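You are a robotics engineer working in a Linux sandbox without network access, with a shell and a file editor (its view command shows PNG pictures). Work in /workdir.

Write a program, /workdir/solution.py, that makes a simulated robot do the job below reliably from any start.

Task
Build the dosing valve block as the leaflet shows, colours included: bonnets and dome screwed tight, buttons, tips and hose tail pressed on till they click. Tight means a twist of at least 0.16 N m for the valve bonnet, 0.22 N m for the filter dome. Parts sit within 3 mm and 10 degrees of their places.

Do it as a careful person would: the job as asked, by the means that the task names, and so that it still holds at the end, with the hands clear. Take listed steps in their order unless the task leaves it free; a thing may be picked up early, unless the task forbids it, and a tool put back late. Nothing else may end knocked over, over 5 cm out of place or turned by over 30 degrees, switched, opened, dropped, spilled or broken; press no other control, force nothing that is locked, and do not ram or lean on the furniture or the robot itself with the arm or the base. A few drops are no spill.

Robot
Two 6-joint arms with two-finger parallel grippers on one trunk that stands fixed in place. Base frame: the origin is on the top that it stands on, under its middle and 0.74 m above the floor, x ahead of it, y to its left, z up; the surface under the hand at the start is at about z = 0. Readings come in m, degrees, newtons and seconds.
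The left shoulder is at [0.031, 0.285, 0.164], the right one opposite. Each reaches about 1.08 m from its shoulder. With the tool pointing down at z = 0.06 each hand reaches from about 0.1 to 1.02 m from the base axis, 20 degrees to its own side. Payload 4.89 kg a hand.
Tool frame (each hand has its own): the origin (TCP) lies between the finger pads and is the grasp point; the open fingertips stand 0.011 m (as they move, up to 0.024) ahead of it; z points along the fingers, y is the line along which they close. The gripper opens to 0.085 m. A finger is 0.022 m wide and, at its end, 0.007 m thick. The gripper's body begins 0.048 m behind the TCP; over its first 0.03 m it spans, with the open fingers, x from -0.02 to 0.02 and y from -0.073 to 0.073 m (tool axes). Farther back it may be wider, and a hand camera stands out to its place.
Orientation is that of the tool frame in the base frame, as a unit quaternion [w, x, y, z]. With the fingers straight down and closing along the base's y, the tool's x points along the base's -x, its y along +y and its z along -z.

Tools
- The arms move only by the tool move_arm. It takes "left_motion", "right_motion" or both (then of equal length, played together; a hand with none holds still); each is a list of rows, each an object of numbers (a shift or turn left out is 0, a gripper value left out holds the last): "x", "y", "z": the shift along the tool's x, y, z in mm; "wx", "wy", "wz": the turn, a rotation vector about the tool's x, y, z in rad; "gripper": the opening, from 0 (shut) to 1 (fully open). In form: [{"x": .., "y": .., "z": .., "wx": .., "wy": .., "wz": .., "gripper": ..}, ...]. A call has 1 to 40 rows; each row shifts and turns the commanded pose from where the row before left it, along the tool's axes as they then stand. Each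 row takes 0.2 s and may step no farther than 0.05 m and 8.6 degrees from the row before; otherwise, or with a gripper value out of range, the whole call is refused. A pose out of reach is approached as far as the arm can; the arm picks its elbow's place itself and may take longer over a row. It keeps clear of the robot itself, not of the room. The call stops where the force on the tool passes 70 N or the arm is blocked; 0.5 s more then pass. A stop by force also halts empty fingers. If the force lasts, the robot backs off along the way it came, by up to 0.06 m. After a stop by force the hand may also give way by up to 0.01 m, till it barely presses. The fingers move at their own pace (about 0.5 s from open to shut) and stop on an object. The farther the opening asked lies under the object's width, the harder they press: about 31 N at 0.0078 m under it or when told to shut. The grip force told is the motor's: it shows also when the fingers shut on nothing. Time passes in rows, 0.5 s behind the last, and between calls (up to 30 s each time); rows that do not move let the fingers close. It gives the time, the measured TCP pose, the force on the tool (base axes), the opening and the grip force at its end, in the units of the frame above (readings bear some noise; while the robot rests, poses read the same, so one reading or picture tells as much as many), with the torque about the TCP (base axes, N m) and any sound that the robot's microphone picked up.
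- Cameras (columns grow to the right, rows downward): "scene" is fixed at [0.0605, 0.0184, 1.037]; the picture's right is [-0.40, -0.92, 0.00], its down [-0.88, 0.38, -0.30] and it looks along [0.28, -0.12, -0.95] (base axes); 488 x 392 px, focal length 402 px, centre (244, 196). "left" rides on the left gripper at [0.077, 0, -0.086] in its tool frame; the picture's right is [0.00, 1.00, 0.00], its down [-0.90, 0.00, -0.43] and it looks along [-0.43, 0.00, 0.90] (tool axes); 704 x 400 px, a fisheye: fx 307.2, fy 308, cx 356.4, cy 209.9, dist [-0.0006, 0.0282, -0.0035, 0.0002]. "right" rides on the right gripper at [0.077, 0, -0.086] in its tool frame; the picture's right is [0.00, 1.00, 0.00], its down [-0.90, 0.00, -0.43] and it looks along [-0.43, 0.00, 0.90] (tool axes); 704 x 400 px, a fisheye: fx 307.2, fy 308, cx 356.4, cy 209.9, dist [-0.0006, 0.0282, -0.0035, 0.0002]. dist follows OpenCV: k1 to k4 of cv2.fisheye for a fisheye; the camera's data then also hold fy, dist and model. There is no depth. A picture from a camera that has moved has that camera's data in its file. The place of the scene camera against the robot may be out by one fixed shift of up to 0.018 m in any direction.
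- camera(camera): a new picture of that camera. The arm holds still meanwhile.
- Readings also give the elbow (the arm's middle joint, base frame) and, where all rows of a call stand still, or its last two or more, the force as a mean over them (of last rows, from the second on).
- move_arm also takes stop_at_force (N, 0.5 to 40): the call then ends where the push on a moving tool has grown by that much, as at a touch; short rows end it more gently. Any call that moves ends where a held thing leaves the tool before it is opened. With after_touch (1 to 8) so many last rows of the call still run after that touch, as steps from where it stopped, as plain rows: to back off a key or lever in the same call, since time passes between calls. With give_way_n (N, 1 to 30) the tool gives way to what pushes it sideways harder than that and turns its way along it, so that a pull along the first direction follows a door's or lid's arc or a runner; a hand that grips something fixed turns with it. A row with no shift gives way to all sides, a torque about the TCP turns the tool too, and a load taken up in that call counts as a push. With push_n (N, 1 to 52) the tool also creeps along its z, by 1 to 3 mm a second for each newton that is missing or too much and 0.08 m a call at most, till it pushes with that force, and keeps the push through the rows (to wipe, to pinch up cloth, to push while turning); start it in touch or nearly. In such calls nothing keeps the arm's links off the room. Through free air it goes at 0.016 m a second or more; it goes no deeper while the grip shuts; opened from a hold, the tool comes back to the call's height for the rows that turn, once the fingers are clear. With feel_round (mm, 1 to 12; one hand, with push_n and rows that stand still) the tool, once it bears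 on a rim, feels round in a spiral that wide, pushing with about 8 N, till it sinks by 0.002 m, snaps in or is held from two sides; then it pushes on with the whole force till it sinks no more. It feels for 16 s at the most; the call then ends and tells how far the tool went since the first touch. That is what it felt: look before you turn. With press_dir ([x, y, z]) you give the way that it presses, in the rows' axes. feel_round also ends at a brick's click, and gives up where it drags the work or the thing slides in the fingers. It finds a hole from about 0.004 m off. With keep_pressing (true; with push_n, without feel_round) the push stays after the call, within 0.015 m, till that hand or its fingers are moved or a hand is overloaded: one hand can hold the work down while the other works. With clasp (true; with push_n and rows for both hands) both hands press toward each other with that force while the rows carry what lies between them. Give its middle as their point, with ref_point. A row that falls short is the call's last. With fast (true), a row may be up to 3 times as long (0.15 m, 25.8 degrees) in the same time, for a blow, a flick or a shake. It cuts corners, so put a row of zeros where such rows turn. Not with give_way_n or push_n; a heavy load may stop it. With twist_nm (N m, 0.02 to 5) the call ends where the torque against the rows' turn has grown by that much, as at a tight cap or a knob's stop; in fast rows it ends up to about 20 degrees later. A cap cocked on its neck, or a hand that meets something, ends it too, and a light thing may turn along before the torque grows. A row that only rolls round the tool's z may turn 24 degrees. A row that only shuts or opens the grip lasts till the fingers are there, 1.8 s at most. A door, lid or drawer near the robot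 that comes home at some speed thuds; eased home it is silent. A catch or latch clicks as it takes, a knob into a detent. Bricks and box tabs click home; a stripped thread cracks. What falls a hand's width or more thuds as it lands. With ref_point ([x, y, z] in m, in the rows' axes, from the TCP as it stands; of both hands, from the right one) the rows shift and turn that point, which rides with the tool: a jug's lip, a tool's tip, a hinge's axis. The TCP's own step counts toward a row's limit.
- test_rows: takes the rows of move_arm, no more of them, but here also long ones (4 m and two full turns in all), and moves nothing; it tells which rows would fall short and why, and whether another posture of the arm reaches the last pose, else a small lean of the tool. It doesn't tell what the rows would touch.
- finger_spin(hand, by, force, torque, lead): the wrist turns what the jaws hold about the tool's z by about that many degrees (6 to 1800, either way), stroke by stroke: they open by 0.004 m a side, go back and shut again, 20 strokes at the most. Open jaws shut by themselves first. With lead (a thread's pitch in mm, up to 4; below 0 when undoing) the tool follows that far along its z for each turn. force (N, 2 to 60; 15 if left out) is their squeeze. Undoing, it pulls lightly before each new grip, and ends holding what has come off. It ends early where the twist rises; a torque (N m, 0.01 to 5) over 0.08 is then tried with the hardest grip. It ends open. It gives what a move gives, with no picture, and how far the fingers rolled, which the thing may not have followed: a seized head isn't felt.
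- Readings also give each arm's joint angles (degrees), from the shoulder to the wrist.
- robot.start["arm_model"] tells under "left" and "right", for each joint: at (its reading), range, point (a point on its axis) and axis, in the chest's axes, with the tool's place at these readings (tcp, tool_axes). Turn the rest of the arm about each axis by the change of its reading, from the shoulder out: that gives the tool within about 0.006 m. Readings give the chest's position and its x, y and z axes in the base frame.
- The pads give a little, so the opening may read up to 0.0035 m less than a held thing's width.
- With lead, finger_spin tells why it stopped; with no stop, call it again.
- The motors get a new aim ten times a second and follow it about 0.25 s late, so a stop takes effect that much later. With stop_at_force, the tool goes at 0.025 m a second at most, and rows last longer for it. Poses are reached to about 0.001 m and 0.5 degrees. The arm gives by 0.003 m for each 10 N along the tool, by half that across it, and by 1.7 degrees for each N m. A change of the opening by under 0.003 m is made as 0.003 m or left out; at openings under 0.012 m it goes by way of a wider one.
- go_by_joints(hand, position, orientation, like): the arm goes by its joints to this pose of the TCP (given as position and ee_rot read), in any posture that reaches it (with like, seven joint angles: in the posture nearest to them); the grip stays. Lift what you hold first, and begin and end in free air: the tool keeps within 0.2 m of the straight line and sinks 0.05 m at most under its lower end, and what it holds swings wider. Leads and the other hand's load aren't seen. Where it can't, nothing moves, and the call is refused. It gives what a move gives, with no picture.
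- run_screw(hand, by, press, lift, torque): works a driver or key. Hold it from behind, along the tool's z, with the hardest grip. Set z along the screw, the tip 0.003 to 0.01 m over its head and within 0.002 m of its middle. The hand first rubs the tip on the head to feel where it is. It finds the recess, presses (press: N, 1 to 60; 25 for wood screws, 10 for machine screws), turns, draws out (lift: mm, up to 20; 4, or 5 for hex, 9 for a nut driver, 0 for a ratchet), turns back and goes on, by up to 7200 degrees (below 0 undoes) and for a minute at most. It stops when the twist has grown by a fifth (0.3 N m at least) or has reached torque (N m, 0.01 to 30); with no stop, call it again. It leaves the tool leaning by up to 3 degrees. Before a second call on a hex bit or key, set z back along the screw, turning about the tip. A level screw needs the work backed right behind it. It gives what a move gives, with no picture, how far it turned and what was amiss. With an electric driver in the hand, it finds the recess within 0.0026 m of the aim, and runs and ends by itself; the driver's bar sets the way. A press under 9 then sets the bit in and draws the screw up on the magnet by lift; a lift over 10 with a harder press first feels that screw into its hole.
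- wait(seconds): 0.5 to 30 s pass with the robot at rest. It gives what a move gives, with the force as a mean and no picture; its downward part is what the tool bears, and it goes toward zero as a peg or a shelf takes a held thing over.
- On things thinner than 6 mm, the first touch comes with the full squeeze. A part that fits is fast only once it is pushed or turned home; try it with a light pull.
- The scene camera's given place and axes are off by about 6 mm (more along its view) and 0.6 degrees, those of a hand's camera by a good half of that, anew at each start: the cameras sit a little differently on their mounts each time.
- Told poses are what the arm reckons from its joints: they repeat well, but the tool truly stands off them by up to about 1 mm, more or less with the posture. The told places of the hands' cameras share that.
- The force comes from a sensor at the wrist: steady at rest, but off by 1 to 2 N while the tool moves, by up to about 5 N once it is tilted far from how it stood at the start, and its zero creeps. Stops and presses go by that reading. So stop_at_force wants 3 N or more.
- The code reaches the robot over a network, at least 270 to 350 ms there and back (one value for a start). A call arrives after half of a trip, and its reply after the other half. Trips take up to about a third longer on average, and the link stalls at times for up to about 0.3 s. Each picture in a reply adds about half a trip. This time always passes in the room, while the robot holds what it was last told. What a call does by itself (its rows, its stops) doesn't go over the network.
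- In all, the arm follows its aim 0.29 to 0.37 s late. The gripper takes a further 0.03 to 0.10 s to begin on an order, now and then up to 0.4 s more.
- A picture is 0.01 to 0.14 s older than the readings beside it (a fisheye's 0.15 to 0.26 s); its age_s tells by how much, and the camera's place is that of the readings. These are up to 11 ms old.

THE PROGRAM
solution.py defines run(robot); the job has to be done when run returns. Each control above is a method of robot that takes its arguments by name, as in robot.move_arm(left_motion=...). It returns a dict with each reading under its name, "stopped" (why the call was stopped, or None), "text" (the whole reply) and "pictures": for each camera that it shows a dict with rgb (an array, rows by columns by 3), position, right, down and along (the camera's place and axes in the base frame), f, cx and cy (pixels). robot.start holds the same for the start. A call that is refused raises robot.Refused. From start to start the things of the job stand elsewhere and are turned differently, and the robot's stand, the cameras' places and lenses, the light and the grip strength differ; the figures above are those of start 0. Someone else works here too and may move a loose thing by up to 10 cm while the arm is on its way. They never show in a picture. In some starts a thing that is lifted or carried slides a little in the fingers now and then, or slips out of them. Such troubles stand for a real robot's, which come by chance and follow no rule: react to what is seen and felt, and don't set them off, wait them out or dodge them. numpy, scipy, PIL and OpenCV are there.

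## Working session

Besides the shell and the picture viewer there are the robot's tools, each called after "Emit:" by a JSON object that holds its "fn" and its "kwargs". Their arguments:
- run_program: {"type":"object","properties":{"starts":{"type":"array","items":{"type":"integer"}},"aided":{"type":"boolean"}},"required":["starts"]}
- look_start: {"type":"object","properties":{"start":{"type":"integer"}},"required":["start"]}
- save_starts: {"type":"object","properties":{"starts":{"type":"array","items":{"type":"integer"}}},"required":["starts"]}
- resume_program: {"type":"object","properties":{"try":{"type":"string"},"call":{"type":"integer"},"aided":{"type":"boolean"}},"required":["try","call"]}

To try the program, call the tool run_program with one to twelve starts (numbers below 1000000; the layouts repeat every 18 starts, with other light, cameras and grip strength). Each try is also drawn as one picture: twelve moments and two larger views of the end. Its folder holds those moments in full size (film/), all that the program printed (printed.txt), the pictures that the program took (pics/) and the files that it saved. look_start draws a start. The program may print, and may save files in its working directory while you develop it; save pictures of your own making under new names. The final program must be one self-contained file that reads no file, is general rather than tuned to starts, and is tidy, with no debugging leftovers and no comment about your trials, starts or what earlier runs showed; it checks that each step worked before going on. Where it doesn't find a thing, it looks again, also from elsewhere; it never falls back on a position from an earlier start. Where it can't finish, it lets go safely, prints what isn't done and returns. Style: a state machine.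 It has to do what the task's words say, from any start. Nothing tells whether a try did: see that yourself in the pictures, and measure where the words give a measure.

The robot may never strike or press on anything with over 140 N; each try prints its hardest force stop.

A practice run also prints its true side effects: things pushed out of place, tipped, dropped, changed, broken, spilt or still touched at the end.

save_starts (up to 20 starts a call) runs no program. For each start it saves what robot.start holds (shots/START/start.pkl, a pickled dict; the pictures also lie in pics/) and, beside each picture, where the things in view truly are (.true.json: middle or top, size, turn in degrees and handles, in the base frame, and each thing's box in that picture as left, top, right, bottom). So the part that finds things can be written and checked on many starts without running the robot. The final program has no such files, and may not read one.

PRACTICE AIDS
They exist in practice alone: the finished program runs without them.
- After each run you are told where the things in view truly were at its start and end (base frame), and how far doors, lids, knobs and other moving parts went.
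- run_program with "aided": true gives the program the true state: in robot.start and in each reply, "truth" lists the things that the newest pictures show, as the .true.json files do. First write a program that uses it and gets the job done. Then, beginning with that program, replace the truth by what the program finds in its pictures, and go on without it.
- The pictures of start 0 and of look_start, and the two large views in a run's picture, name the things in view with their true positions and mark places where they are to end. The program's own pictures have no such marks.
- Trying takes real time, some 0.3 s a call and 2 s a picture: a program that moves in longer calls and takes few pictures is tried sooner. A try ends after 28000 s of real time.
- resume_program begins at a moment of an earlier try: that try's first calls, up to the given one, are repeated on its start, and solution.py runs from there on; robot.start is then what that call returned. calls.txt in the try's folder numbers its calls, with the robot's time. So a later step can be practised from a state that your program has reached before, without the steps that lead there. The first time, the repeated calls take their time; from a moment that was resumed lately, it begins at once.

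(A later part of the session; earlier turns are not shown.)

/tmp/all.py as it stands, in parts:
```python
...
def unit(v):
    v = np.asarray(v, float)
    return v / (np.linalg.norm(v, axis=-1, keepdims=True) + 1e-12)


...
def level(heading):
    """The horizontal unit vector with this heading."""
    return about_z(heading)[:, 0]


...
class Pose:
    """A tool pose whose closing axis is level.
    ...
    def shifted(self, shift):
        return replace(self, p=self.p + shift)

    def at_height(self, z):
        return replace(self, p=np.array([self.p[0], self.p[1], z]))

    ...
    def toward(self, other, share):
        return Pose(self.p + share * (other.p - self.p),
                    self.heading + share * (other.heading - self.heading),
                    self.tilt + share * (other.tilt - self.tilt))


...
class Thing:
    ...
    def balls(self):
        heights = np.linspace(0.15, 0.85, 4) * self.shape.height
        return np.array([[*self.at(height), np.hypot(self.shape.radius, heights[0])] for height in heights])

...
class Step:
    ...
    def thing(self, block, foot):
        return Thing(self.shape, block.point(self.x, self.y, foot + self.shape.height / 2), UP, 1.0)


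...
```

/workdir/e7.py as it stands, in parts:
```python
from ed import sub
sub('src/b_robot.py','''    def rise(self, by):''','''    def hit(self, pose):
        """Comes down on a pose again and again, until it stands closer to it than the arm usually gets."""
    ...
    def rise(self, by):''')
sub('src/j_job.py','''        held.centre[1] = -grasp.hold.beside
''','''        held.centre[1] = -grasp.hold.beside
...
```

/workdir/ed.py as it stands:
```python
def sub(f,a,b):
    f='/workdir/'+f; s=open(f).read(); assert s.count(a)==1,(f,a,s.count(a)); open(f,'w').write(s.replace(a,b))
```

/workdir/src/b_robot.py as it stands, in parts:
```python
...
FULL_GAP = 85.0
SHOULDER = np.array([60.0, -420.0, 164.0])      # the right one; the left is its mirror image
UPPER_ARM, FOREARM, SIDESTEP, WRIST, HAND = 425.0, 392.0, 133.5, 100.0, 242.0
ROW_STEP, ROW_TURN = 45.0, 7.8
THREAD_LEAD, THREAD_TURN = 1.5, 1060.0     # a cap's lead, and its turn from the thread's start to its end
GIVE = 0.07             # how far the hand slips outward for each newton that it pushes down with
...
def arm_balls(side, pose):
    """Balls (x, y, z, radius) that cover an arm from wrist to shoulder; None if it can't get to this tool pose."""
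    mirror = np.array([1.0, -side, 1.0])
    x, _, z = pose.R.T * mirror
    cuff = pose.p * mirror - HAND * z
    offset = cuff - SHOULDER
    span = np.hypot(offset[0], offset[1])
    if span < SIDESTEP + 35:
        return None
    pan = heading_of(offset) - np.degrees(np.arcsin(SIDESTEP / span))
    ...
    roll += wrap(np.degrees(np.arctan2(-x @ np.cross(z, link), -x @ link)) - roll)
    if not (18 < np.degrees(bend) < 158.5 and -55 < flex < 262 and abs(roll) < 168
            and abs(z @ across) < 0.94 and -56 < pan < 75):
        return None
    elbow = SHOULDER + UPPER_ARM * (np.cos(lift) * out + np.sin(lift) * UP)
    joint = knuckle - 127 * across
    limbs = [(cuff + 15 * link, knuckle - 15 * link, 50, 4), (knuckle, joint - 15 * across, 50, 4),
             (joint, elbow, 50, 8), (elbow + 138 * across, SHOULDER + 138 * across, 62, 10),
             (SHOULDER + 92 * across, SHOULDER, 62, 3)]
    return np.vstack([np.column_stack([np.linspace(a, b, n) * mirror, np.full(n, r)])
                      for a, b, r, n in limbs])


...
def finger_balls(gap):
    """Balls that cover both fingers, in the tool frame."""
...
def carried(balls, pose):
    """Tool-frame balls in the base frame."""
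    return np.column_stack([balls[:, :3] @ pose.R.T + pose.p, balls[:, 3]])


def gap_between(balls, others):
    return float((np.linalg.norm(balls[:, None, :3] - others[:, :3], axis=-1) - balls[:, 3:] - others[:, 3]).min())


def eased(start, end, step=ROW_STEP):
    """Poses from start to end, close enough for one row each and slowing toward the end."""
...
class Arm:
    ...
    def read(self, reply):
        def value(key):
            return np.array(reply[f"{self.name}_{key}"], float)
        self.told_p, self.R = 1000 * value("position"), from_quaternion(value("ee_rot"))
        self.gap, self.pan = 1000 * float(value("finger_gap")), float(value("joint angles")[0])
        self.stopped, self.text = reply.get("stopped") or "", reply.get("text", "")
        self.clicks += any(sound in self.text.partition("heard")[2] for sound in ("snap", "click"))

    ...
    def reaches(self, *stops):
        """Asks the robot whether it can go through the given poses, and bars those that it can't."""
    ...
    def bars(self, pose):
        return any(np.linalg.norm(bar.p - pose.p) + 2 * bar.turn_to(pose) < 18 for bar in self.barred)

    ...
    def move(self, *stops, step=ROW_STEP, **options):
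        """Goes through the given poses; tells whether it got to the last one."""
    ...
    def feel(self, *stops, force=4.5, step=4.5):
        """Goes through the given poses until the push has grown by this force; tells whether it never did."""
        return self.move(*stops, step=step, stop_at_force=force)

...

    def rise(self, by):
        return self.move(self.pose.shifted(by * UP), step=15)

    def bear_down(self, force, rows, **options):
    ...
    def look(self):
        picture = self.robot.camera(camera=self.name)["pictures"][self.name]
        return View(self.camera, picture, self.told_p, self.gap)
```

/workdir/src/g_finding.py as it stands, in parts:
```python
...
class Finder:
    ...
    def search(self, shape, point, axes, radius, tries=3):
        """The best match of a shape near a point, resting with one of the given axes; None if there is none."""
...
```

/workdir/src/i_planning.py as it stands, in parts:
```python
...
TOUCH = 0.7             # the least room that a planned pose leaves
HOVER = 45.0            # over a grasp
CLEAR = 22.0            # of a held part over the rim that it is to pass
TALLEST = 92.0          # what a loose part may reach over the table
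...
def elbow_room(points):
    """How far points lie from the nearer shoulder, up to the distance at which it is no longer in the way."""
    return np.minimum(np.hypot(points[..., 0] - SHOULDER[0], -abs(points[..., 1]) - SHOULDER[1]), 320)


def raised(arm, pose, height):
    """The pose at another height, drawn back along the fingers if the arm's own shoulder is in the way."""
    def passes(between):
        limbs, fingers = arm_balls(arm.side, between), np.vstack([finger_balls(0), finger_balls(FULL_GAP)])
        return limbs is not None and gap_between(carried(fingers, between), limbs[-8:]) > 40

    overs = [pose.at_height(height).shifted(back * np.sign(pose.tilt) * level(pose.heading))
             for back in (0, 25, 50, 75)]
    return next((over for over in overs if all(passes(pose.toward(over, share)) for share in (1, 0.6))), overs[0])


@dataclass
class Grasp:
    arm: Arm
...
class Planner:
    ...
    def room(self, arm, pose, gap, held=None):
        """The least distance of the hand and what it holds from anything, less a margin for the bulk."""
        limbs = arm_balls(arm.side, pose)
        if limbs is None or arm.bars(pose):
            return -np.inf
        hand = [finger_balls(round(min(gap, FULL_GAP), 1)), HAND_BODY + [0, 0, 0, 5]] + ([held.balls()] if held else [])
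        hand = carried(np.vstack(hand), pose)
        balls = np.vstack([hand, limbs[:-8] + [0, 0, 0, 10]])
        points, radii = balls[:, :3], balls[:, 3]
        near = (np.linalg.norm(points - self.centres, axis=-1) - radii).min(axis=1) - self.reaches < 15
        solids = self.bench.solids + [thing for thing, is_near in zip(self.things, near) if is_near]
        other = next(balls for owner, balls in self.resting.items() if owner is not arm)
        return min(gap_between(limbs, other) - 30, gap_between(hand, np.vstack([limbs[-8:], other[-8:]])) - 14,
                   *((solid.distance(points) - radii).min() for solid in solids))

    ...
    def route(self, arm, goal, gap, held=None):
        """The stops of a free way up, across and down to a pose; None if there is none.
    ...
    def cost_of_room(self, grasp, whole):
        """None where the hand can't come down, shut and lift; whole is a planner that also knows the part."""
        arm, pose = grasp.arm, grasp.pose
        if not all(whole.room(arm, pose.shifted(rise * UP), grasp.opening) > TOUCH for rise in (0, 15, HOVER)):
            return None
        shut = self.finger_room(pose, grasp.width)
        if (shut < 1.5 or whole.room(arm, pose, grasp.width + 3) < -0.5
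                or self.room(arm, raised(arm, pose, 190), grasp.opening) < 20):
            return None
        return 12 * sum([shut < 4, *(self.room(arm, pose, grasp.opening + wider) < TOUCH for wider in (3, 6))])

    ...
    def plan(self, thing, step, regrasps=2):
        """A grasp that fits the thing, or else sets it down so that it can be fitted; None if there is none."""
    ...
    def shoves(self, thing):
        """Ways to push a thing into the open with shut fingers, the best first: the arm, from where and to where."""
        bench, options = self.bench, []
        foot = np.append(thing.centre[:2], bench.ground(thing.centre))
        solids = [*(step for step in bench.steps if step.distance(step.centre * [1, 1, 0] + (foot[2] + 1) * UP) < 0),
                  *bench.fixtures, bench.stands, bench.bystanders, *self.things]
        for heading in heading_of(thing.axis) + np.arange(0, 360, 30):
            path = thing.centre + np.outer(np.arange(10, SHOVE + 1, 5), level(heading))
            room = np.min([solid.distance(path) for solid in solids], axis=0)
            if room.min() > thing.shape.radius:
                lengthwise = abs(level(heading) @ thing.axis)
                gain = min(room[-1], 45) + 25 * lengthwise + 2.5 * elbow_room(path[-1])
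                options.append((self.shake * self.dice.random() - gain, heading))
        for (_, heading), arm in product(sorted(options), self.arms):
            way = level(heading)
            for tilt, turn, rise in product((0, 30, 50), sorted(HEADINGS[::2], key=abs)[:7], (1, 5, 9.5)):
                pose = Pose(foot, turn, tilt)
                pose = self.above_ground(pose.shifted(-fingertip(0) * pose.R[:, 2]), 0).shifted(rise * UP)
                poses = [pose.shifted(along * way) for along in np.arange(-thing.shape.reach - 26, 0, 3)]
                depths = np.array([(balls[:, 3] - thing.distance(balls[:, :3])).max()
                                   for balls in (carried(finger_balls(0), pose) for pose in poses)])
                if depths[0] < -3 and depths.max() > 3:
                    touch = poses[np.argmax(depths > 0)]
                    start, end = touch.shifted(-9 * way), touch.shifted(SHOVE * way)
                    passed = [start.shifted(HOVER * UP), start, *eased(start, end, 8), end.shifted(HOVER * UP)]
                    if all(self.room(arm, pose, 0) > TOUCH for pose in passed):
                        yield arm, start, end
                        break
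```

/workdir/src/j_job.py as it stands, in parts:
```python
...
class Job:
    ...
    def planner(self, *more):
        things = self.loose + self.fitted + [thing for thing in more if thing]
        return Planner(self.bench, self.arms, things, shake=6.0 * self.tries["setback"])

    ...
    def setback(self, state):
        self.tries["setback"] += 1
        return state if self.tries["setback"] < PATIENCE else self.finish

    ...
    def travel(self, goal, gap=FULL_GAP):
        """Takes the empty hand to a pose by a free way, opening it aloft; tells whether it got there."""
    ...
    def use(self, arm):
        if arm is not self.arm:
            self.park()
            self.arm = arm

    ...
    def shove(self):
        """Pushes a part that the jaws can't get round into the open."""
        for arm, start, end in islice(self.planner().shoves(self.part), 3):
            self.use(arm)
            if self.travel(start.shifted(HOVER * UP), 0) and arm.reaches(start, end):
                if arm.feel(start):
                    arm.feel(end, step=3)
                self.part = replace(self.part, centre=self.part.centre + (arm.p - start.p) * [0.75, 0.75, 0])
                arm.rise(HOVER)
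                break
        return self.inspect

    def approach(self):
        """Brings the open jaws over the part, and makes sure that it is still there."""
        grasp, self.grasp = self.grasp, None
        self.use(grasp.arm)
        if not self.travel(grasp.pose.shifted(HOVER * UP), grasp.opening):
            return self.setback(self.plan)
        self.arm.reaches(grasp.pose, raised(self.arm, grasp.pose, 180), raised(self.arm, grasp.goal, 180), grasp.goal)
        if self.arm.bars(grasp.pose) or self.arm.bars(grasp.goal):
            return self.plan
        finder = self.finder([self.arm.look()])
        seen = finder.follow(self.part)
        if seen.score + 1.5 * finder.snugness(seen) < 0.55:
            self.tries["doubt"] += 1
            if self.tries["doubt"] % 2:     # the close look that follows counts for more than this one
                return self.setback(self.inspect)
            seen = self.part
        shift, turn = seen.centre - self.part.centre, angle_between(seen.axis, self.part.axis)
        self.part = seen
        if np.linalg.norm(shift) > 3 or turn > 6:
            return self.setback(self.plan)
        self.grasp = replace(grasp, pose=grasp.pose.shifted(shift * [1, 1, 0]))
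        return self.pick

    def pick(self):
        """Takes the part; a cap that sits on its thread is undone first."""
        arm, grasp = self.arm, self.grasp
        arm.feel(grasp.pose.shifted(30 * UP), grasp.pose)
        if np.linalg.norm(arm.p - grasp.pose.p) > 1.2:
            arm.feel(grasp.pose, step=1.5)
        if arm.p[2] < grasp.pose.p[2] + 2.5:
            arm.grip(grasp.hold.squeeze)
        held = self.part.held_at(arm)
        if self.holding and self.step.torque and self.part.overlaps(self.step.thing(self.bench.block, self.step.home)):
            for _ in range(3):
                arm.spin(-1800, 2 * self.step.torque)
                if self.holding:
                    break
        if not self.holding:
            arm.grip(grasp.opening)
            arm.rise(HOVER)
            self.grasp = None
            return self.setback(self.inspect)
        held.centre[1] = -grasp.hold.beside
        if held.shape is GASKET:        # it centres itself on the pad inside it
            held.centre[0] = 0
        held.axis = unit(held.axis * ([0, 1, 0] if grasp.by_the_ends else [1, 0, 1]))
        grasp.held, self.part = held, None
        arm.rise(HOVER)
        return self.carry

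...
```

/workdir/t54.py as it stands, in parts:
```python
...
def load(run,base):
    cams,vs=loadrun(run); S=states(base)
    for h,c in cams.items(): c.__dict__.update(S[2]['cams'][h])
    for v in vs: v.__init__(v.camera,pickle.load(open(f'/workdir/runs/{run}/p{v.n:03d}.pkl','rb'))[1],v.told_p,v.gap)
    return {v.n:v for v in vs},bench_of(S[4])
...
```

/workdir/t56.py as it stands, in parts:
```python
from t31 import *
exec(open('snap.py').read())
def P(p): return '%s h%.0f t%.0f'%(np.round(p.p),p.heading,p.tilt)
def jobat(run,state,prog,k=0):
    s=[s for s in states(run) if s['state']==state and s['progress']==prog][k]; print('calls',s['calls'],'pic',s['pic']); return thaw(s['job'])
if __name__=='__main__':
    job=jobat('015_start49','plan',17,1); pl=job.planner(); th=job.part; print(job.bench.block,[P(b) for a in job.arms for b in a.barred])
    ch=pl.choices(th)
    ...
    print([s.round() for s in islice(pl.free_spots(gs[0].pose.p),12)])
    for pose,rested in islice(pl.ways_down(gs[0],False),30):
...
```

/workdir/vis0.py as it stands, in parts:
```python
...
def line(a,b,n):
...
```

Emit:
{"fn": "resume_program", "kwargs": {"try": "026_start85", "call": 515, "aided": true}}

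```text
start 85: the program ran to its end; ended at 1419 s after 688 calls; force stops 0; side effects: none; picture: runs/027_start85/film.png
truly, at the start (base frame, m): valve seat middle [0.255, 0.115, 0.016], turned -90.0 degrees; blue valve stem middle [0.442, -0.076, 0.045], turned 150.0 degrees; valve spring middle [0.436, 0.197, 0.019], turned 61.0 degrees; white nozzle middle [0.31, 0.092, 0.027], turned 144.0 degrees; valve seat middle [0.278, -0.336, 0.016], turned -155.0 degrees; red valve stem middle [0.415, -0.305, 0.045], turned -90.0 degrees; valve spring middle [0.415, -0.375, 0.019], turned -90.0 degrees; black nozzle middle [0.335, -0.305, 0.027], turned -90.0 degrees; inlet filter middle [0.268, -0.083, 0.03], turned 158.0 degrees; bowl gasket middle [0.205, -0.165, 0.019], turned -90.0 degrees; valve bonnet middle [0.34, 0.178, 0.029], turned 35.0 degrees; blue valve button middle [0.225, 0.205, 0.017], turned -90.0 degrees; yellow metering tip middle [0.205, 0.045, 0.026], turned -90.0 degrees; valve bonnet middle [0.315, -0.395, 0.035], turned -90.0 degrees; red valve button middle [0.225, -0.395, 0.017], turned -90.0 degrees; purple metering tip middle [0.128, -0.317, 0.007], turned -166.0 degrees
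truly, at the end (base frame, m): valve seat middle [0.374, -0.185, 0.06], turned -90.0 degrees; blue valve stem middle [0.374, -0.095, 0.079], turned 150.0 degrees; valve spring middle [0.375, -0.095, 0.083], turned 61.0 degrees; white nozzle middle [0.323, -0.095, 0.044], turned 141.0 degrees; valve seat middle [0.374, -0.095, 0.06], turned -139.0 degrees; red valve stem middle [0.375, -0.185, 0.079], turned -90.0 degrees; valve spring middle [0.374, -0.185, 0.083], turned -90.0 degrees; black nozzle middle [0.322, -0.185, 0.044], turned -90.0 degrees; inlet filter middle [0.375, -0.005, 0.074], turned 158.0 degrees; bowl gasket middle [0.375, -0.005, 0.045], turned -165.0 degrees; valve bonnet middle [0.375, -0.185, 0.071], turned -68.0 degrees; blue valve button middle [0.374, -0.095, 0.114], turned -91.0 degrees; yellow metering tip middle [0.323, -0.095, 0.066], turned -97.0 degrees; valve bonnet middle [0.375, -0.095, 0.071], turned -82.0 degrees; red valve button middle [0.375, -0.185, 0.114], turned -90.0 degrees; purple metering tip middle [0.128, -0.317, 0.007], turned -166.0 degrees
done 17 t1352 cpu3
```

```bash
cd /workdir && export OMP_NUM_THREADS=1 OPENBLAS_NUM_THREADS=1 && grep -v "^#" runs/027_start85/log.txt | cut -c1-170 | head -30; cat > t72.py <<'E'
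from t56 import *
D=[]
for gap,p,h,t,text in pickle.load(open('runs/027_start85/probe.pk','rb')):
    pose=Pose(p,h,t)
    if 'every row' in text: D.append((gap,pose,0.,0.)); continue
    m=re.search(r'fall short: row 3 \(row 3: the arm would meet the robot.s body; short by ([\d.]+) m and ([\d.]+) deg',text)
    if m: D.append((gap,pose,1000*float(m[1]),float(m[2])))
if __name__=='__main__':
  print(len(D),sum(d[2]>0 for d in D))
  for gap in (85,0,25):
    rows=[]
    for g,pose,s,a in D:
        if g!=gap: continue
        l=arm_balls(-1,pose); rows.append((s,a,*[gap_between(carried(x,pose),l[-8:]) for x in(finger_balls(g),HAND_BODY)],P(pose)))
    print('gap',gap,'n',len(rows),'passed with least',sorted([(round(r[2]),round(r[3])) for r in rows if r[0]==0],key=min)[:14])
    for r in sorted((r for r in rows if r[0]>0),key=lambda r:-min(r[2:4]))[:14]: print('   short %.0f/%.0f fingers %.0f body %.0f %s'%r)
E
python t72.py
```

```text
resumed ('026_start85', 515) plan
85 [ 138. -314.   70.] h14 t50.0 None right hand would fall short: row 3 (row 3: the arm would meet the robot's body; short by 0.006 m and 0.0 degrees; no clear posture r
85 [ 138. -314.   70.] h14 t50.0 0 right hand would fall short: row 3 (row 3: the arm would meet the robot's body; short by 0.006 m and 0.0 degrees; no clear posture reac
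85 [ 138. -314.   70.] h14 t50.0 0.3 right hand would fall short: row 3 (row 3: the arm would meet the robot's body; short by 0.006 m and 0.0 degrees; no clear posture re
85 [ 138. -314.   70.] h14 t50.0 1 right hand would fall short: row 3 (row 3: the arm would meet the robot's body; short by 0.006 m and 0.0 degrees; no clear posture reac
85 [ 144. -325.   79.] h60 t50.0 None every row is in reach
85 [ 144. -325.   79.] h60 t50.0 0 every row is in reach
85 [ 144. -325.   79.] h60 t50.0 0.3 every row is in reach
85 [ 144. -325.   79.] h60 t50.0 1 every row is in reach
0 [ 138. -314.   70.] h14 t50.0 None every row is in reach
0 [ 138. -314.   70.] h14 t50.0 0 every row is in reach
0 [ 138. -314.   70.] h14 t50.0 0.3 every row is in reach
0 [ 138. -314.   70.] h14 t50.0 1 every row is in reach
0 [ 144. -325.   79.] h60 t50.0 None every row is in reach
0 [ 144. -325.   79.] h60 t50.0 0 every row is in reach
0 [ 144. -325.   79.] h60 t50.0 0.3 every row is in reach
0 [ 144. -325.   79.] h60 t50.0 1 every row is in reach
25 [ 138. -314.   70.] h14 t50.0 None right hand would fall short: row 3 (row 3: the arm would meet the robot's body; short by 0.004 m and 0.0 degrees; no clear posture r
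25 [ 138. -314.   70.] h14 t50.0 0 right hand would fall short: row 3 (row 3: the arm would meet the robot's body; short by 0.004 m and 0.0 degrees; no clear posture reac
25 [ 138. -314.   70.] h14 t50.0 0.3 right hand would fall short: row 3 (row 3: the arm would meet the robot's body; short by 0.004 m and 0.0 degrees; no clear posture re
25 [ 138. -314.   70.] h14 t50.0 1 right hand would fall short: row 3 (row 3: the arm would meet the robot's body; short by 0.004 m and 0.0 degrees; no clear posture reac
25 [ 144. -325.   79.] h60 t50.0 None right hand would fall short: row 3 (row 3: the arm would meet the robot's body; short by 0.006 m and 0.0 degrees; no clear posture r
25 [ 144. -325.   79.] h60 t50.0 0 right hand would fall short: row 3 (row 3: the arm would meet the robot's body; short by 0.006 m and 0.0 degrees; no clear posture reac
25 [ 144. -325.   79.] h60 t50.0 0.3 right hand would fall short: row 3 (row 3: the arm would meet the robot's body; short by 0.006 m and 0.0 degrees; no clear posture re
25 [ 144. -325.   79.] h60 t50.0 1 right hand would fall short: row 3 (row 3: the arm would meet the robot's body; short by 0.006 m and 0.0 degrees; no clear posture reac
659 108
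gap 85 n 219 passed with least [(10, 38), (69, 13), (13, 66), (16, 15), (15, 68), (16, 75), (16, 68), (50, 16), (19, 29), (19, 82), (20, 31), (21, 67), (21, 48), (64, 21)]
   short 15/0 fingers 80 body 56 [ 260. -434.  209.] h-55 t-10
   short 25/0 fingers 52 body 55 [ 166. -348.   65.] h99 t61
   short 9/0 fingers 52 body 55 [ 189. -391.   68.] h77 t59
   short 50/0 fingers 50 body 41 [ 166. -436.   36.] h64 t59
   short 6/0 fingers 52 body 30 [ 257. -436.  153.] h-64 t2
   short 64/0 fingers 43 body 28 [ 151. -416.   36.] h79 t62
   short 3/0 fingers 28 body 62 [ 222. -451.  200.] h30 t11
   short 3/0 fingers 27 body 30 [ 141. -236.  119.] h-46 t-2
   short 31/0 fingers 27 body 62 [ 195. -474.  219.] h53 t17
   short 16/0 fingers 26 body 76 [ 234. -395.  222.] h-66 t9
   short 38/0 fingers 25 body 27 [ 137. -466.   72.] h-6 t52
   short 25/0 fingers 25 body 29 [ 169. -467.   86.] h34 t48
   short 7/0 fingers 24 body 35 [ 227. -370.   96.] h-54 t56
   short 6/0 fingers 23 body 27 [ 165. -213.  115.] h113 t-10
gap 0 n 220 passed with least [(77, 14), (16, 57), (28, 17), (70, 18), (42, 20), (46, 21), (22, 28), (22, 27), (56, 22), (22, 23), (30, 22), (61, 22), (39, 22), (45, 23)]
   short 10/0 fingers 78 body 56 [ 259. -472.  174.] h-87 t-10
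   short 10/0 fingers 54 body 55 [ 245. -425.  187.] h101 t6
   short 15/0 fingers 46 body 69 [ 224. -430.  216.] h-5 t7
   short 13/0 fingers 54 body 41 [ 165. -477.   57.] h55 t65
   short 51/0 fingers 31 body 30 [ 104. -351.   76.] h61 t59
   short 54/0 fingers 58 body 29 [  93. -348.   38.] h86 t61
   short 23/0 fingers 27 body 54 [ 214. -434.  202.] h-18 t7
   short 4/0 fingers 21 body 59 [ 126. -249.  166.] h6 t31
   short 39/0 fingers 22 body 20 [ 134. -393.   77.] h8 t56
   short 12/0 fingers 57 body 20 [ 117. -325.   39.] h96 t37
   short 6/0 fingers 18 body 27 [ 145. -377.  128.] h70 t61
   short 52/0 fingers 19 body 18 [ 129. -417.   89.] h28 t65
   short 13/0 fingers 17 body 62 [ 117. -362.  230.] h67 t55
   short 15/0 fingers 47 body 16 [ 143. -357.   52.] h66 t39
gap 25 n 220 passed with least [(31, 14), (15, 64), (17, 25), (36, 19), (25, 19), (19, 61), (48, 20), (20, 25), (42, 21), (59, 21), (46, 21), (22, 33), (23, 50), (33, 23)]
   short 22/0 fingers 44 body 72 [ 245. -419.  227.] h50 t-1
   short 19/0 fingers 56 body 38 [ 160. -471.   54.] h2 t46
   short 42/0 fingers 35 body 32 [ 138. -391.   68.] h54 t61
   short 19/0 fingers 31 body 66 [ 199. -443.  222.] h21 t12
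   short 19/0 fingers 38 body 30 [ 161. -373.   74.] h98 t61
   short 6/0 fingers 27 body 45 [ 184. -422.   88.] h-46 t66
   short 26/0 fingers 21 body 30 [ 176. -466.  189.] h39 t20
   short 29/0 fingers 20 body 24 [ 137. -391.   92.] h30 t58
   short 6/0 fingers 20 body 47 [ 117. -267.  178.] h19 t16
   short 6/0 fingers 19 body 20 [ 209. -448.  149.] h11 t12
   short 5/0 fingers 19 body 33 [ 213. -388.  157.] h-13 t11
   short 6/0 fingers 19 body 26 [ 173. -268.  157.] h-37 t8
   short 9/0 fingers 18 body 68 [ 140. -271.  187.] h6 t28
   short 12/0 fingers 17 body 22 [ 168. -407.  217.] h114 t61
```

```bash
cd /workdir && export OMP_NUM_THREADS=1 OPENBLAS_NUM_THREADS=1 && cat > t73.py <<'E'
from t72 import *
def seg(balls,a,b,r):
    p=balls[:,:3]; t=np.clip((p-a)@(b-a)/((b-a)@(b-a)),0,1); return np.linalg.norm(p-a-t[:,None]*(b-a),axis=1)-r-balls[:,3]
def feats(g,pose):
    l=arm_balls(-1,pose); root=l[-4,:3]; across=unit(root-SHOULDER); up=unit(l[-13,:3]-root)
    caps={'col':(SHOULDER-100*UP,SHOULDER+20*UP,60),'sho':(SHOULDER+38*across,SHOULDER+158*across,60),'upp':(root,root+400*up,50),'base':(SHOULDER-300*UP,SHOULDER-150*UP,75)}
    parts={'fin':finger_balls(g),'body':HAND_BODY[:27],'wri':HAND_BODY[27:33],'cam':HAND_BODY[-6:]}
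    return {(a,b):seg(carried(x,pose),*c).min() for a,x in parts.items() for b,c in caps.items()}
F=[feats(g,p) for g,p,s,a in D]; S=np.array([d[2] for d in D]); keys=list(F[0]); X=np.array([[f[k] for k in keys] for f in F])
if __name__=='__main__':
  for i,k in enumerate(keys): print(k,np.sort(X[S==0,i])[:6].round())
  m=X.min(1)
  for i in np.argsort(-(m+S)*(S>0))[:22]: print('short %.0f'%S[i],'min %.0f'%m[i],keys[X[i].argmin()],D[i][0],P(D[i][1]))
  print(np.sort((m+S)[S>0]).round())
  for g in (0,25,85):
    for p in (Pose(A(138,-314,70),14,50),Pose(A(144,-325,79),60,50)): f=feats(g,p); print(g,sorted((round(v),k) for k,v in f.items())[:3])
E
python t73.py
```

```text
('fin', 'col') [15. 20. 20. 22. 23. 26.]
('fin', 'sho') [ 9. 12. 14. 14. 16. 16.]
('fin', 'upp') [27. 31. 32. 33. 34. 34.]
('fin', 'base') [12. 13. 30. 31. 35. 39.]
('body', 'col') [24. 35. 35. 38. 43. 45.]
('body', 'sho') [15. 16. 17. 17. 20. 20.]
('body', 'upp') [31. 33. 34. 35. 36. 37.]
('body', 'base') [66. 71. 79. 82. 84. 85.]
('wri', 'col') [23. 25. 26. 27. 37. 40.]
('wri', 'sho') [20. 21. 22. 25. 25. 25.]
('wri', 'upp') [32. 38. 39. 40. 40. 41.]
('wri', 'base') [73. 73. 75. 80. 81. 88.]
('cam', 'col') [36. 38. 39. 39. 44. 45.]
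('cam', 'sho') [12. 13. 15. 17. 17. 17.]
('cam', 'upp') [26. 28. 33. 33. 34. 35.]
('cam', 'base') [ 91.  94. 102. 104. 107. 109.]
short 15 min 58 ('cam', 'sho') 85 [ 260. -434.  209.] h-55 t-10
short 22 min 46 ('fin', 'sho') 25 [ 245. -419.  227.] h50 t-1
short 10 min 56 ('fin', 'sho') 0 [ 245. -425.  187.] h101 t6
short 10 min 55 ('cam', 'sho') 0 [ 259. -472.  174.] h-87 t-10
short 15 min 46 ('fin', 'sho') 0 [ 224. -430.  216.] h-5 t7
short 31 min 28 ('fin', 'sho') 85 [ 195. -474.  219.] h53 t17
short 19 min 33 ('fin', 'sho') 25 [ 199. -443.  222.] h21 t12
short 23 min 27 ('fin', 'sho') 0 [ 214. -434.  202.] h-18 t7
short 64 min -14 ('fin', 'base') 85 [ 110. -373.   29.] h57 t62
short 26 min 22 ('fin', 'sho') 25 [ 176. -466.  189.] h39 t20
short 51 min -4 ('fin', 'col') 0 [ 104. -351.   76.] h61 t59
short 38 min 7 ('fin', 'col') 85 [ 137. -466.   72.] h-6 t52
short 16 min 27 ('fin', 'sho') 85 [ 234. -395.  222.] h-66 t9
short 58 min -17 ('fin', 'base') 25 [ 114. -369.   55.] h60 t54
short 25 min 15 ('fin', 'base') 85 [ 166. -348.   65.] h99 t61
short 6 min 31 ('cam', 'sho') 85 [ 257. -436.  153.] h-64 t2
short 23 min 14 ('cam', 'sho') 85 [ 237. -462.  142.] h-89 t-12
short 19 min 17 ('fin', 'col') 25 [ 161. -373.   74.] h98 t61
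short 13 min 22 ('wri', 'col') 0 [ 165. -477.   57.] h55 t65
short 54 min -19 ('fin', 'base') 0 [  93. -348.   38.] h86 t61
short 52 min -17 ('fin', 'col') 0 [ 129. -417.   89.] h28 t65
short 25 min 9 ('fin', 'col') 85 [ 169. -467.   86.] h34 t48
[ 6. 11. 11. 12. 16. 16. 17. 17. 17. 17. 17. 17. 18. 18. 18. 18. 18. 19. 19. 20. 20. 20. 20. 21. 21. 22. 22. 22. 22. 22. 22. 22. 23. 23. 23. 23. 23. 23. 24. 24. 24. 24. 24. 24. 24. 24. 24. 24. 25.
 25. 25. 25. 25. 25. 25. 26. 26. 26. 26. 26. 26. 26. 27. 27. 27. 27. 27. 27. 27. 27. 27. 28. 28. 28. 29. 29. 30. 30. 30. 31. 31. 31. 32. 33. 33. 33. 34. 35. 35. 35. 36. 37. 37. 40. 41. 43. 45. 47.
 48. 50. 50. 52. 59. 61. 65. 66. 68. 73.]
0 [(30, ('cam', 'sho')), (42, ('cam', 'upp')), (44, ('fin', 'base'))]
0 [(41, ('fin', 'base')), (41, ('fin', 'col')), (63, ('cam', 'sho'))]
25 [(30, ('cam', 'sho')), (36, ('fin', 'base')), (40, ('fin', 'col'))]
25 [(39, ('fin', 'col')), (40, ('fin', 'base')), (61, ('fin', 'sho'))]
85 [(30, ('cam', 'sho')), (33, ('fin', 'col')), (34, ('fin', 'base'))]
85 [(50, ('fin', 'col')), (52, ('fin', 'sho')), (54, ('fin', 'base'))]
```

```bash
cd /workdir && export OMP_NUM_THREADS=1 OPENBLAS_NUM_THREADS=1 && cat > t74.py <<'E'
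from t73 import *
import matplotlib; matplotlib.use('Agg'); import matplotlib.pyplot as plt
E
cat > t74.py <<'E'
from t73 import *
im=np.full((900,1500,3),255,np.uint8)
other=[i for i,k in enumerate(keys) if k[1] in('sho','upp')]
for (g,pose,s,a),x in zip(D,X):
    b=carried(np.vstack([finger_balls(g),HAND_BODY]),pose); r=np.hypot(*(b[:,:2]-SHOULDER[:2]).T)-b[:,3]; i=r.argmin()
    if s>0 and x[other].min()+s<32: continue
    col=(0,0,255) if s>0 else (0,160,0)
    cv2.circle(im,(int(4*r[i]),int(880-4*b[i,2])),3,col,-1)
    if s>0: cv2.line(im,(int(4*r[i]),int(880-4*b[i,2])),(int(4*(r[i]+s)),int(880-4*b[i,2])),col,1)
    if r[i]<135 and b[i,2]<120:
        q=(int(1000+3*(b[i,0]-SHOULDER[0])),int(450-3*(b[i,1]-SHOULDER[1]))); cv2.circle(im,q,3,col,-1); cv2.putText(im,'%d'%b[i,2],q,0,.4,col)
        if s>0: cv2.circle(im,q,int(3*s),(200,200,255),1)
for r in range(0,200,20): cv2.line(im,(4*r,0),(4*r,900),(220,220,220)); cv2.putText(im,str(r),(4*r,895),0,.5,0); cv2.putText(im,str(r),(0,880-4*r),0,.5,0)
for r in (60,80,100,120): cv2.circle(im,(1000,450),3*r,(200,200,200))
cv2.imwrite('v/a.png',im)
E
python t74.py
```

```text
(no output)
```

View /workdir/v/a.png

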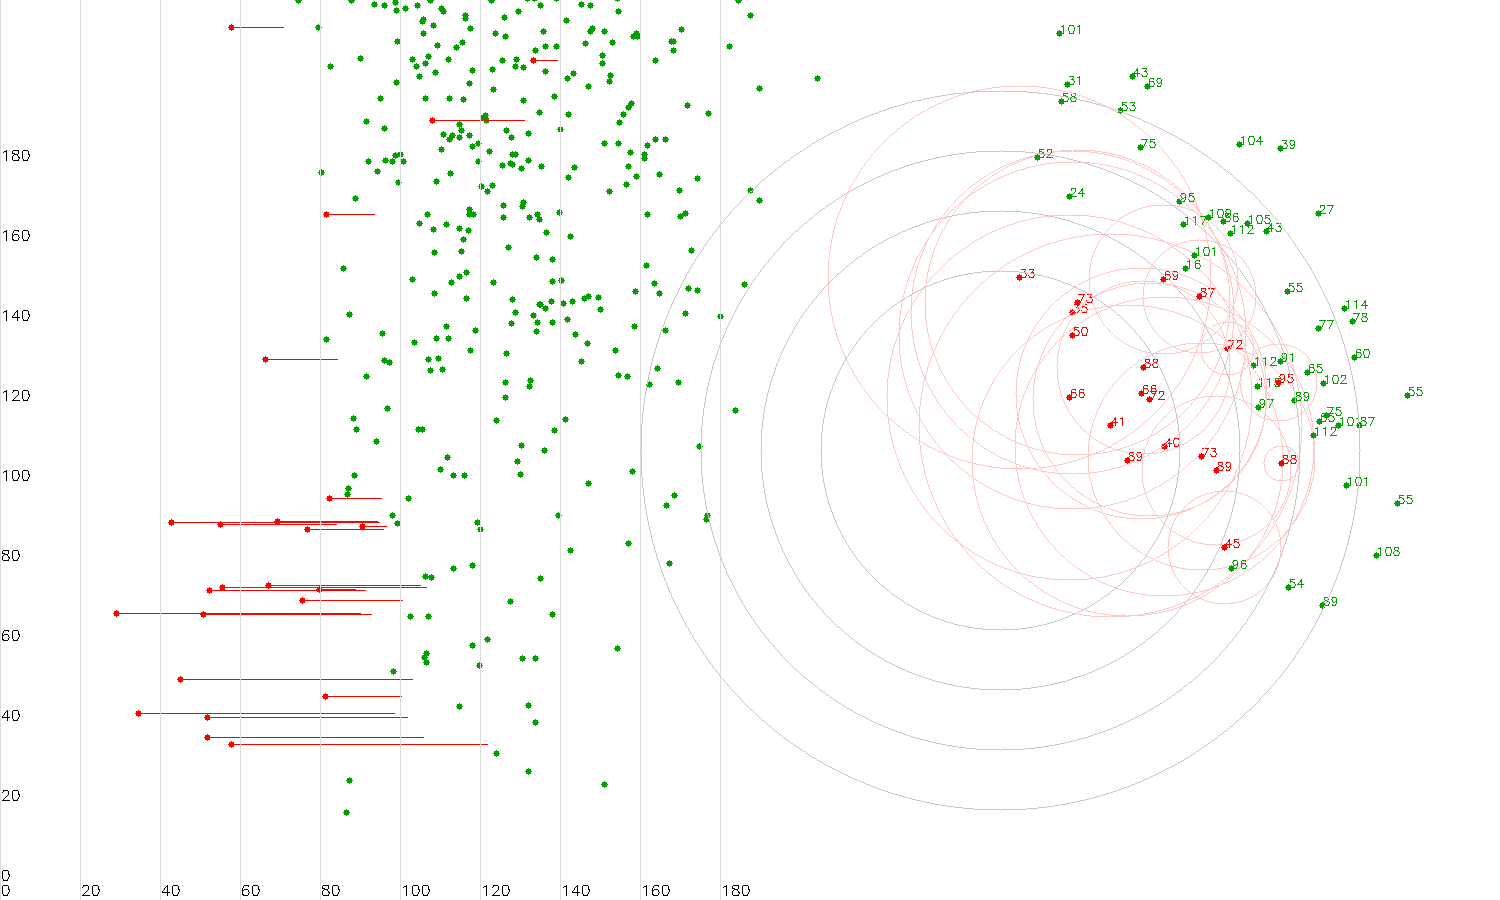

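```bash
cd /workdir && export OMP_NUM_THREADS=1 OPENBLAS_NUM_THREADS=1 && cat > t75.py <<'E'
from t72 import *
S=np.array([d[2] for d in D]); pre=[]
for g,pose,s,a in D:
    l=arm_balls(-1,pose); root=l[-4,:3]; across=unit(root-SHOULDER); pre.append((carried(np.vstack([finger_balls(g),HAND_BODY+[0,0,0,5]]),pose),l,across))
def model(reach,r,bz,br):
    return np.array([gap_between(h,np.vstack([l[-8:-3],np.column_stack([np.linspace(SHOULDER+reach*ac,SHOULDER,4),np.full(4,r)]),[[*SHOULDER[:2],bz,br]]])) for h,l,ac in pre])
for args in((92,62,0,1),(150,62,62,88),(150,66,62,88),(158,64,62,88),(150,64,65,90),(150,64,65,86)):
    m=model(*args)
    print(args,*['| %d: wrongly barred %d, missed %d'%(t,((m<t)&(S==0)).sum(),((m>=t)&(S>0)).sum()) for t in(12,14,16,18,22)])
m=model(150,64,65,90)
for i in np.where((m>=16)&(S>0))[0]: print(D[i][0],P(D[i][1]),S[i],m[i].round())
for g in (0,25,85):
  for p in (Pose(A(138,-314,70),14,50),Pose(A(138,-314,25),14,50),Pose(A(138,-314,22),14,60),Pose(A(144,-325,79),60,50),Pose(A(110.6,-273.8,40),120,28)):
    print(g,P(p),'%.1f'%gap_between(carried(finger_balls(g),p),np.array([[60,-420,65,90.]])),end=' ')
  print()
E
python t75.py
```

```text
(92, 62, 0, 1) | 12: wrongly barred 9, missed 76 | 14: wrongly barred 12, missed 59 | 16: wrongly barred 19, missed 54 | 18: wrongly barred 34, missed 44 | 22: wrongly barred 68, missed 28
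(150, 62, 62, 88) | 12: wrongly barred 16, missed 54 | 14: wrongly barred 21, missed 41 | 16: wrongly barred 36, missed 34 | 18: wrongly barred 51, missed 26 | 22: wrongly barred 91, missed 13
(150, 66, 62, 88) | 12: wrongly barred 30, missed 38 | 14: wrongly barred 46, missed 28 | 16: wrongly barred 67, missed 20 | 18: wrongly barred 82, missed 13 | 22: wrongly barred 125, missed 10
(158, 64, 62, 88) | 12: wrongly barred 25, missed 42 | 14: wrongly barred 35, missed 34 | 16: wrongly barred 52, missed 27 | 18: wrongly barred 71, missed 20 | 22: wrongly barred 109, missed 11
(150, 64, 65, 90) | 12: wrongly barred 24, missed 43 | 14: wrongly barred 35, missed 36 | 16: wrongly barred 51, missed 27 | 18: wrongly barred 73, missed 20 | 22: wrongly barred 109, missed 11
(150, 64, 65, 86) | 12: wrongly barred 19, missed 43 | 14: wrongly barred 30, missed 36 | 16: wrongly barred 50, missed 27 | 18: wrongly barred 67, missed 20 | 22: wrongly barred 108, missed 11
85 [ 225. -279.  198.] h133 t-28 3.0 17.0
85 [ 141. -236.  119.] h-46 t-2 3.0 24.0
85 [ 195. -474.  219.] h53 t17 31.0 24.0
85 [ 234. -395.  222.] h-66 t9 16.0 23.0
85 [ 206. -281.  164.] h-26 t64 4.0 20.0
85 [ 257. -436.  153.] h-64 t2 6.0 22.0
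85 [ 103. -256.  157.] h-80 t-10 9.0 17.0
85 [ 177. -249.  208.] h-31 t23 4.0 17.0
85 [ 227. -370.   96.] h-54 t56 7.0 21.0
85 [ 191. -414.  133.] h-14 t46 6.0 20.0
85 [ 260. -434.  209.] h-55 t-10 15.0 50.0
85 [ 222. -451.  200.] h30 t11 3.0 26.0
85 [ 165. -213.  115.] h113 t-10 6.0 18.0
85 [ 151. -313.  135.] h16 t62 4.0 19.0
85 [ 168. -321.  181.] h19 t30 4.0 19.0
85 [ 213. -240.  142.] h104 t-12 4.0 18.0
0 [ 259. -472.  174.] h-87 t-10 10.0 47.0
0 [ 224. -430.  216.] h-5 t7 15.0 43.0
0 [ 245. -425.  187.] h101 t6 10.0 49.0
0 [ 214. -434.  202.] h-18 t7 23.0 25.0
0 [ 126. -249.  166.] h6 t31 4.0 19.0
25 [ 199. -443.  222.] h21 t12 19.0 30.0
25 [ 176. -466.  189.] h39 t20 26.0 19.0
25 [ 245. -419.  227.] h50 t-1 22.0 42.0
25 [ 117. -267.  178.] h19 t16 6.0 17.0
25 [ 213. -388.  157.] h-13 t11 5.0 17.0
25 [ 173. -268.  157.] h-37 t8 6.0 18.0
0 [ 138. -314.   70.] h14 t50 17.6 0 [ 138. -314.   25.] h14 t50 26.2 0 [ 138. -314.   22.] h14 t60 25.8 0 [ 144. -325.   79.] h60 t50 10.9 0 [ 111. -274.   40.] h120 t28 38.9 
25 [ 138. -314.   70.] h14 t50 9.8 25 [ 138. -314.   25.] h14 t50 19.1 25 [ 138. -314.   22.] h14 t60 18.6 25 [ 144. -325.   79.] h60 t50 9.5 25 [ 111. -274.   40.] h120 t28 34.2 
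85 [ 138. -314.   70.] h14 t50 2.9 85 [ 138. -314.   25.] h14 t50 10.4 85 [ 138. -314.   22.] h14 t60 10.9 85 [ 144. -325.   79.] h60 t50 21.4 85 [ 111. -274.   40.] h120 t28 21.6 
```

```bash
cd /workdir && export OMP_NUM_THREADS=1 OPENBLAS_NUM_THREADS=1 && python - <<'E'
from ed import sub
sub('src/b_robot.py','''             (SHOULDER + 92 * across, SHOULDER, 62, 3)]
''','''             (SHOULDER + 150 * across, SHOULDER, 62, 4), (SHOULDER - 99 * UP, SHOULDER, 90, 1)]
''')
sub('src/b_robot.py','''"""Balls (x, y, z, radius) that cover an arm from wrist to shoulder; None if it can't get to this tool pose."""''','''"""Balls (x, y, z, radius) that cover an arm from wrist to base; None if it can't get to this tool pose."""''')
sub('src/b_robot.py','''ROW_STEP, ROW_TURN''','''OUTER, ROOT = slice(None, -10), slice(-10, None)    # of an arm's balls; those of its root are in its hand's way
ROW_STEP, ROW_TURN''')
sub('src/b_robot.py','''    def rise(self, by):
        return self.move(self.pose.shifted(by * UP), step=15)
''','''    def raised(self, pose, height):
        """The pose at another height, drawn back along the fingers if the arm's own root is in the way."""
        def passes(between):
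            limbs, fingers = arm_balls(self.side, between), np.vstack([finger_balls(0), finger_balls(FULL_GAP)])
            return limbs is not None and gap_between(carried(fingers, between), limbs[ROOT]) > 20

        overs = [pose.at_height(height).shifted(back * np.sign(pose.tilt) * level(pose.heading))
                 for back in (0, 25, 50, 75)]
        return next((over for over in overs if passes(over) and passes(pose.toward(over, 0.6))), overs[0])

    def over(self, pose, by=HOVER):
        return self.raised(pose, pose.p[2] + by)

    def rise(self, by=HOVER):
        return self.move(self.over(self.pose, by), step=15)
''')
sub('src/b_robot.py','''THREAD_LEAD, THREAD_TURN''','''HOVER = 45.0            # how high the hand waits over where it is to work
THREAD_LEAD, THREAD_TURN''')
sub('src/i_planning.py','''HOVER = 45.0            # over a grasp
''','')
s=open('src/i_planning.py').read(); i=s.index('def raised(arm'); j=s.index('@dataclass\nclass Grasp'); s=s[:i]+s[j:]
s=s.replace('raised(arm, ','arm.raised(').replace('limbs[:-8]','limbs[OUTER]').replace('[-8:]','[ROOT]'); open('src/i_planning.py','w').write(s)
sub('src/i_planning.py','''        arm, pose = grasp.arm, grasp.pose
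        if not all(whole.room(arm, pose.shifted(rise * UP), grasp.opening) > TOUCH for rise in (0, 15, HOVER)):
            return None
''','''        arm, pose = grasp.arm, grasp.pose
        if whole.room(arm, pose, grasp.opening) < TOUCH:
            return None
        hover = arm.over(pose)
        if any(whole.room(arm, pose.toward(hover, share), grasp.opening) < TOUCH for share in (0.33, 1)):
            return None
''')
sub('src/i_planning.py','''self.room(arm, arm.raised(pose, 190), grasp.opening) < 20):''','''self.room(arm, arm.raised(pose, 190), grasp.opening) < 10):''')
sub('src/i_planning.py','''            if room.min() > thing.shape.radius:
''','''            if room.min() > thing.shape.radius and elbow_room(path[-1]) > min(elbow_room(foot), 190):
''')
sub('src/i_planning.py','''passed = [start.shifted(HOVER * UP), start, *eased(start, end, 8), end.shifted(HOVER * UP)]
                    if all(self.room(arm, pose, 0) > TOUCH for pose in passed):''','''passed = [start, *eased(start, end, 8), arm.over(start), arm.over(end)]
                    if all(self.room(arm, pose, 0) > TOUCH for pose in passed):''')
sub('src/j_job.py','self.travel(start.shifted(HOVER * UP), 0)','self.travel(arm.over(start), 0)')
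sub('src/j_job.py','''        grasp, self.grasp = self.grasp, None
        self.use(grasp.arm)
        if not self.travel(grasp.pose.shifted(HOVER * UP), grasp.opening):
            return self.setback(self.plan)
        self.arm.reaches(grasp.pose, raised(self.arm, grasp.pose, 180), raised(self.arm, grasp.goal, 180), grasp.goal)
        if self.arm.bars(grasp.pose) or self.arm.bars(grasp.goal):
            return self.plan
        finder = self.finder([self.arm.look()])
''','''        grasp, arm, self.grasp = self.grasp, self.grasp.arm, None
        self.use(arm)
        if not self.travel(arm.over(grasp.pose), grasp.opening):
            return self.setback(self.plan)
        arm.reaches(grasp.pose, arm.raised(grasp.pose, 180), arm.raised(grasp.goal, 180), grasp.goal)
        if arm.bars(grasp.pose) or arm.bars(grasp.goal):
            return self.plan
        finder = self.finder([arm.look()])
''')
sub('src/j_job.py','arm.feel(grasp.pose.shifted(30 * UP), grasp.pose)','arm.feel(grasp.pose.toward(arm.over(grasp.pose), 0.66), grasp.pose)')
s=open('src/j_job.py').read(); s=s.replace('arm.rise(HOVER)','arm.rise()'); open('src/j_job.py','w').write(s)
E
grep -n "HOVER\|raised(" src/*.py | cut -c1-170; python - <<'E'
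from t56 import *
job=jobat('026_start85','plan',17,0); th=job.part; pl=job.planner()
t=time.time(); g=pl.plan(th,job.step); print(g and (g.arm.name,P(g.pose),P(g.goal),g.staged),'%.1f'%(time.time()-t))
h=g.arm.over(g.pose); print(P(h))
r=job.planner(th).route(g.arm,h,g.opening); print(r and [P(p) for p in r])
g.arm.pose=h; g.arm.gap=g.width
r=job.planner().route(g.arm,g.goal.shifted(CLEAR*UP),g.width,g.held); print(r and [P(p) for p in r])
E
```

```text
src/b_robot.py:10:HOVER = 45.0            # how high the hand waits over where it is to work
src/b_robot.py:193:    def raised(self, pose, height):
src/b_robot.py:203:    def over(self, pose, by=HOVER):
src/b_robot.py:204:        return self.raised(pose, pose.p[2] + by)
src/b_robot.py:206:    def rise(self, by=HOVER):
src/i_planning.py:100:                    stops = [arm.raised(pose, height + lift) for pose in (start, *via, goal)]
src/i_planning.py:147:                or self.room(arm, arm.raised(pose, 190), grasp.opening) < 10):
src/i_planning.py:254:                       for rise, wider in ((0, 0), (0, 10), (HOVER + 40, 10))):
src/j_job.py:165:        self.arm.rise(HOVER + 5)
src/j_job.py:286:        arm.reaches(grasp.pose, arm.raised(grasp.pose, 180), arm.raised(grasp.goal, 180), grasp.goal)
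calls 515 pic 84
('right', '[ 138. -314.   25.] h14 t50', '[ 369. -354.   33.] h-60 t50', True) 5.3
[ 186. -302.   70.] h14 t50
['[ 168. -293.  136.] h-150 t-25', '[ 330. -170.  136.] h0 t0', '[ 186. -302.  136.] h14 t50', '[ 186. -302.   70.] h14 t50']
['[ 186. -302.  129.] h14 t50', '[ 369. -354.  129.] h-60 t50', '[ 369. -354.   55.] h-60 t50']
```

```bash
cd /workdir && cat t20.py; echo "RESUME=('026_start85',515)" > cfg.py
```

```text
from pf import *
import collections
W=collections.Counter(s.shape for s in STEPS); nm=lambda s:s.paint+' '+s.name
class FA:
    def __init__(s,name,cam): s.name=name; s.side=1 if name=='left' else -1; s.rest=s.pose=Pose(A(480,500*s.side,360),25*s.side); s.camera=cam; s.parked=False; s.bars=lambda p:False
def world(k):
    run=f'006_start{k}'; cams,vs,b,lf=ready(run); S=[v for v in vs if v.tag=='survey']; lf=find_leaflet([v for v in S if v.eye[0]>300],b); be=Bench(b,lf); be.find_props(S)
    f=f'runs/{run}/found.pk'
    if not os.path.exists(f+'3'): pickle.dump([(SHAPES.index(t.shape),t.centre,t.axis,t.score) for t in Finder(be,S).survey(W,[])],open(f+'3','wb'))
    return be,[FA(h,cams[h]) for h in('right','left')],[Thing(SHAPES[i],c,a,s) for i,c,a,s in pickle.load(open(f+'3','rb'))]
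if __name__=='__main__':
  for k in sys.argv[1:]:
    be,arms,loose=world(k); placed=[]; out=[]; t00=time.time()
    for st in STEPS:
        t=[x for x in loose if x.shape is st.shape][0]; loose.remove(t)
        if t.shape is SPRING and t.axis[2]<0: t.axis=-t.axis
        if t.shape is SPRING: t=resting(SPRING,A(*t.centre[:2],be.ground(t.centre)),UP)
        t.centre[2]=max(t.centre[2],resting(t.shape,A(*t.centre[:2],be.ground(t.centre)),t.axis).centre[2])
        for it in range(3):
            t0=time.time(); P=Planner(be,arms,loose+placed); g=P.plan(t,st)
            if not g: out.append(f'NONE {st} {t.centre.round()} {t.axis}'); break
            a=g.arm; hov=g.pose.shifted(45*UP); a.pose=a.rest; r1=Planner(be,arms,loose+placed+[t]).route(a,hov,g.opening); a.pose=g.pose; r2=P.route(a,g.goal.shifted(UP*(10 if g.staged else st.rim-st.caught+CLEAR)),g.width,g.held)
            if t.lean>8 or abs(g.pose.tilt)>12 or g.goal.heading or not r1 or not r2 or g.opening-g.width<10 or time.time()-t0>3: out.append('%s %s l%.0f h%.0f t%.0f o%.0f>%s h%.0f t%.0f r%s%s %.0fs'%(st.shape.name,a.name[0],t.lean,g.pose.heading,g.pose.tilt,g.opening-g.width,'S' if g.staged else '',g.goal.heading,g.goal.tilt,r1 and len(r1),r2 and len(r2),time.time()-t0))
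            if not g.staged: break
            t=g.held.carried_by(g.goal)
        placed.append(st.thing(be.block,st.home))
    print(k,'%.0fs'%(time.time()-t00),' | '.join(out),flush=True)
```

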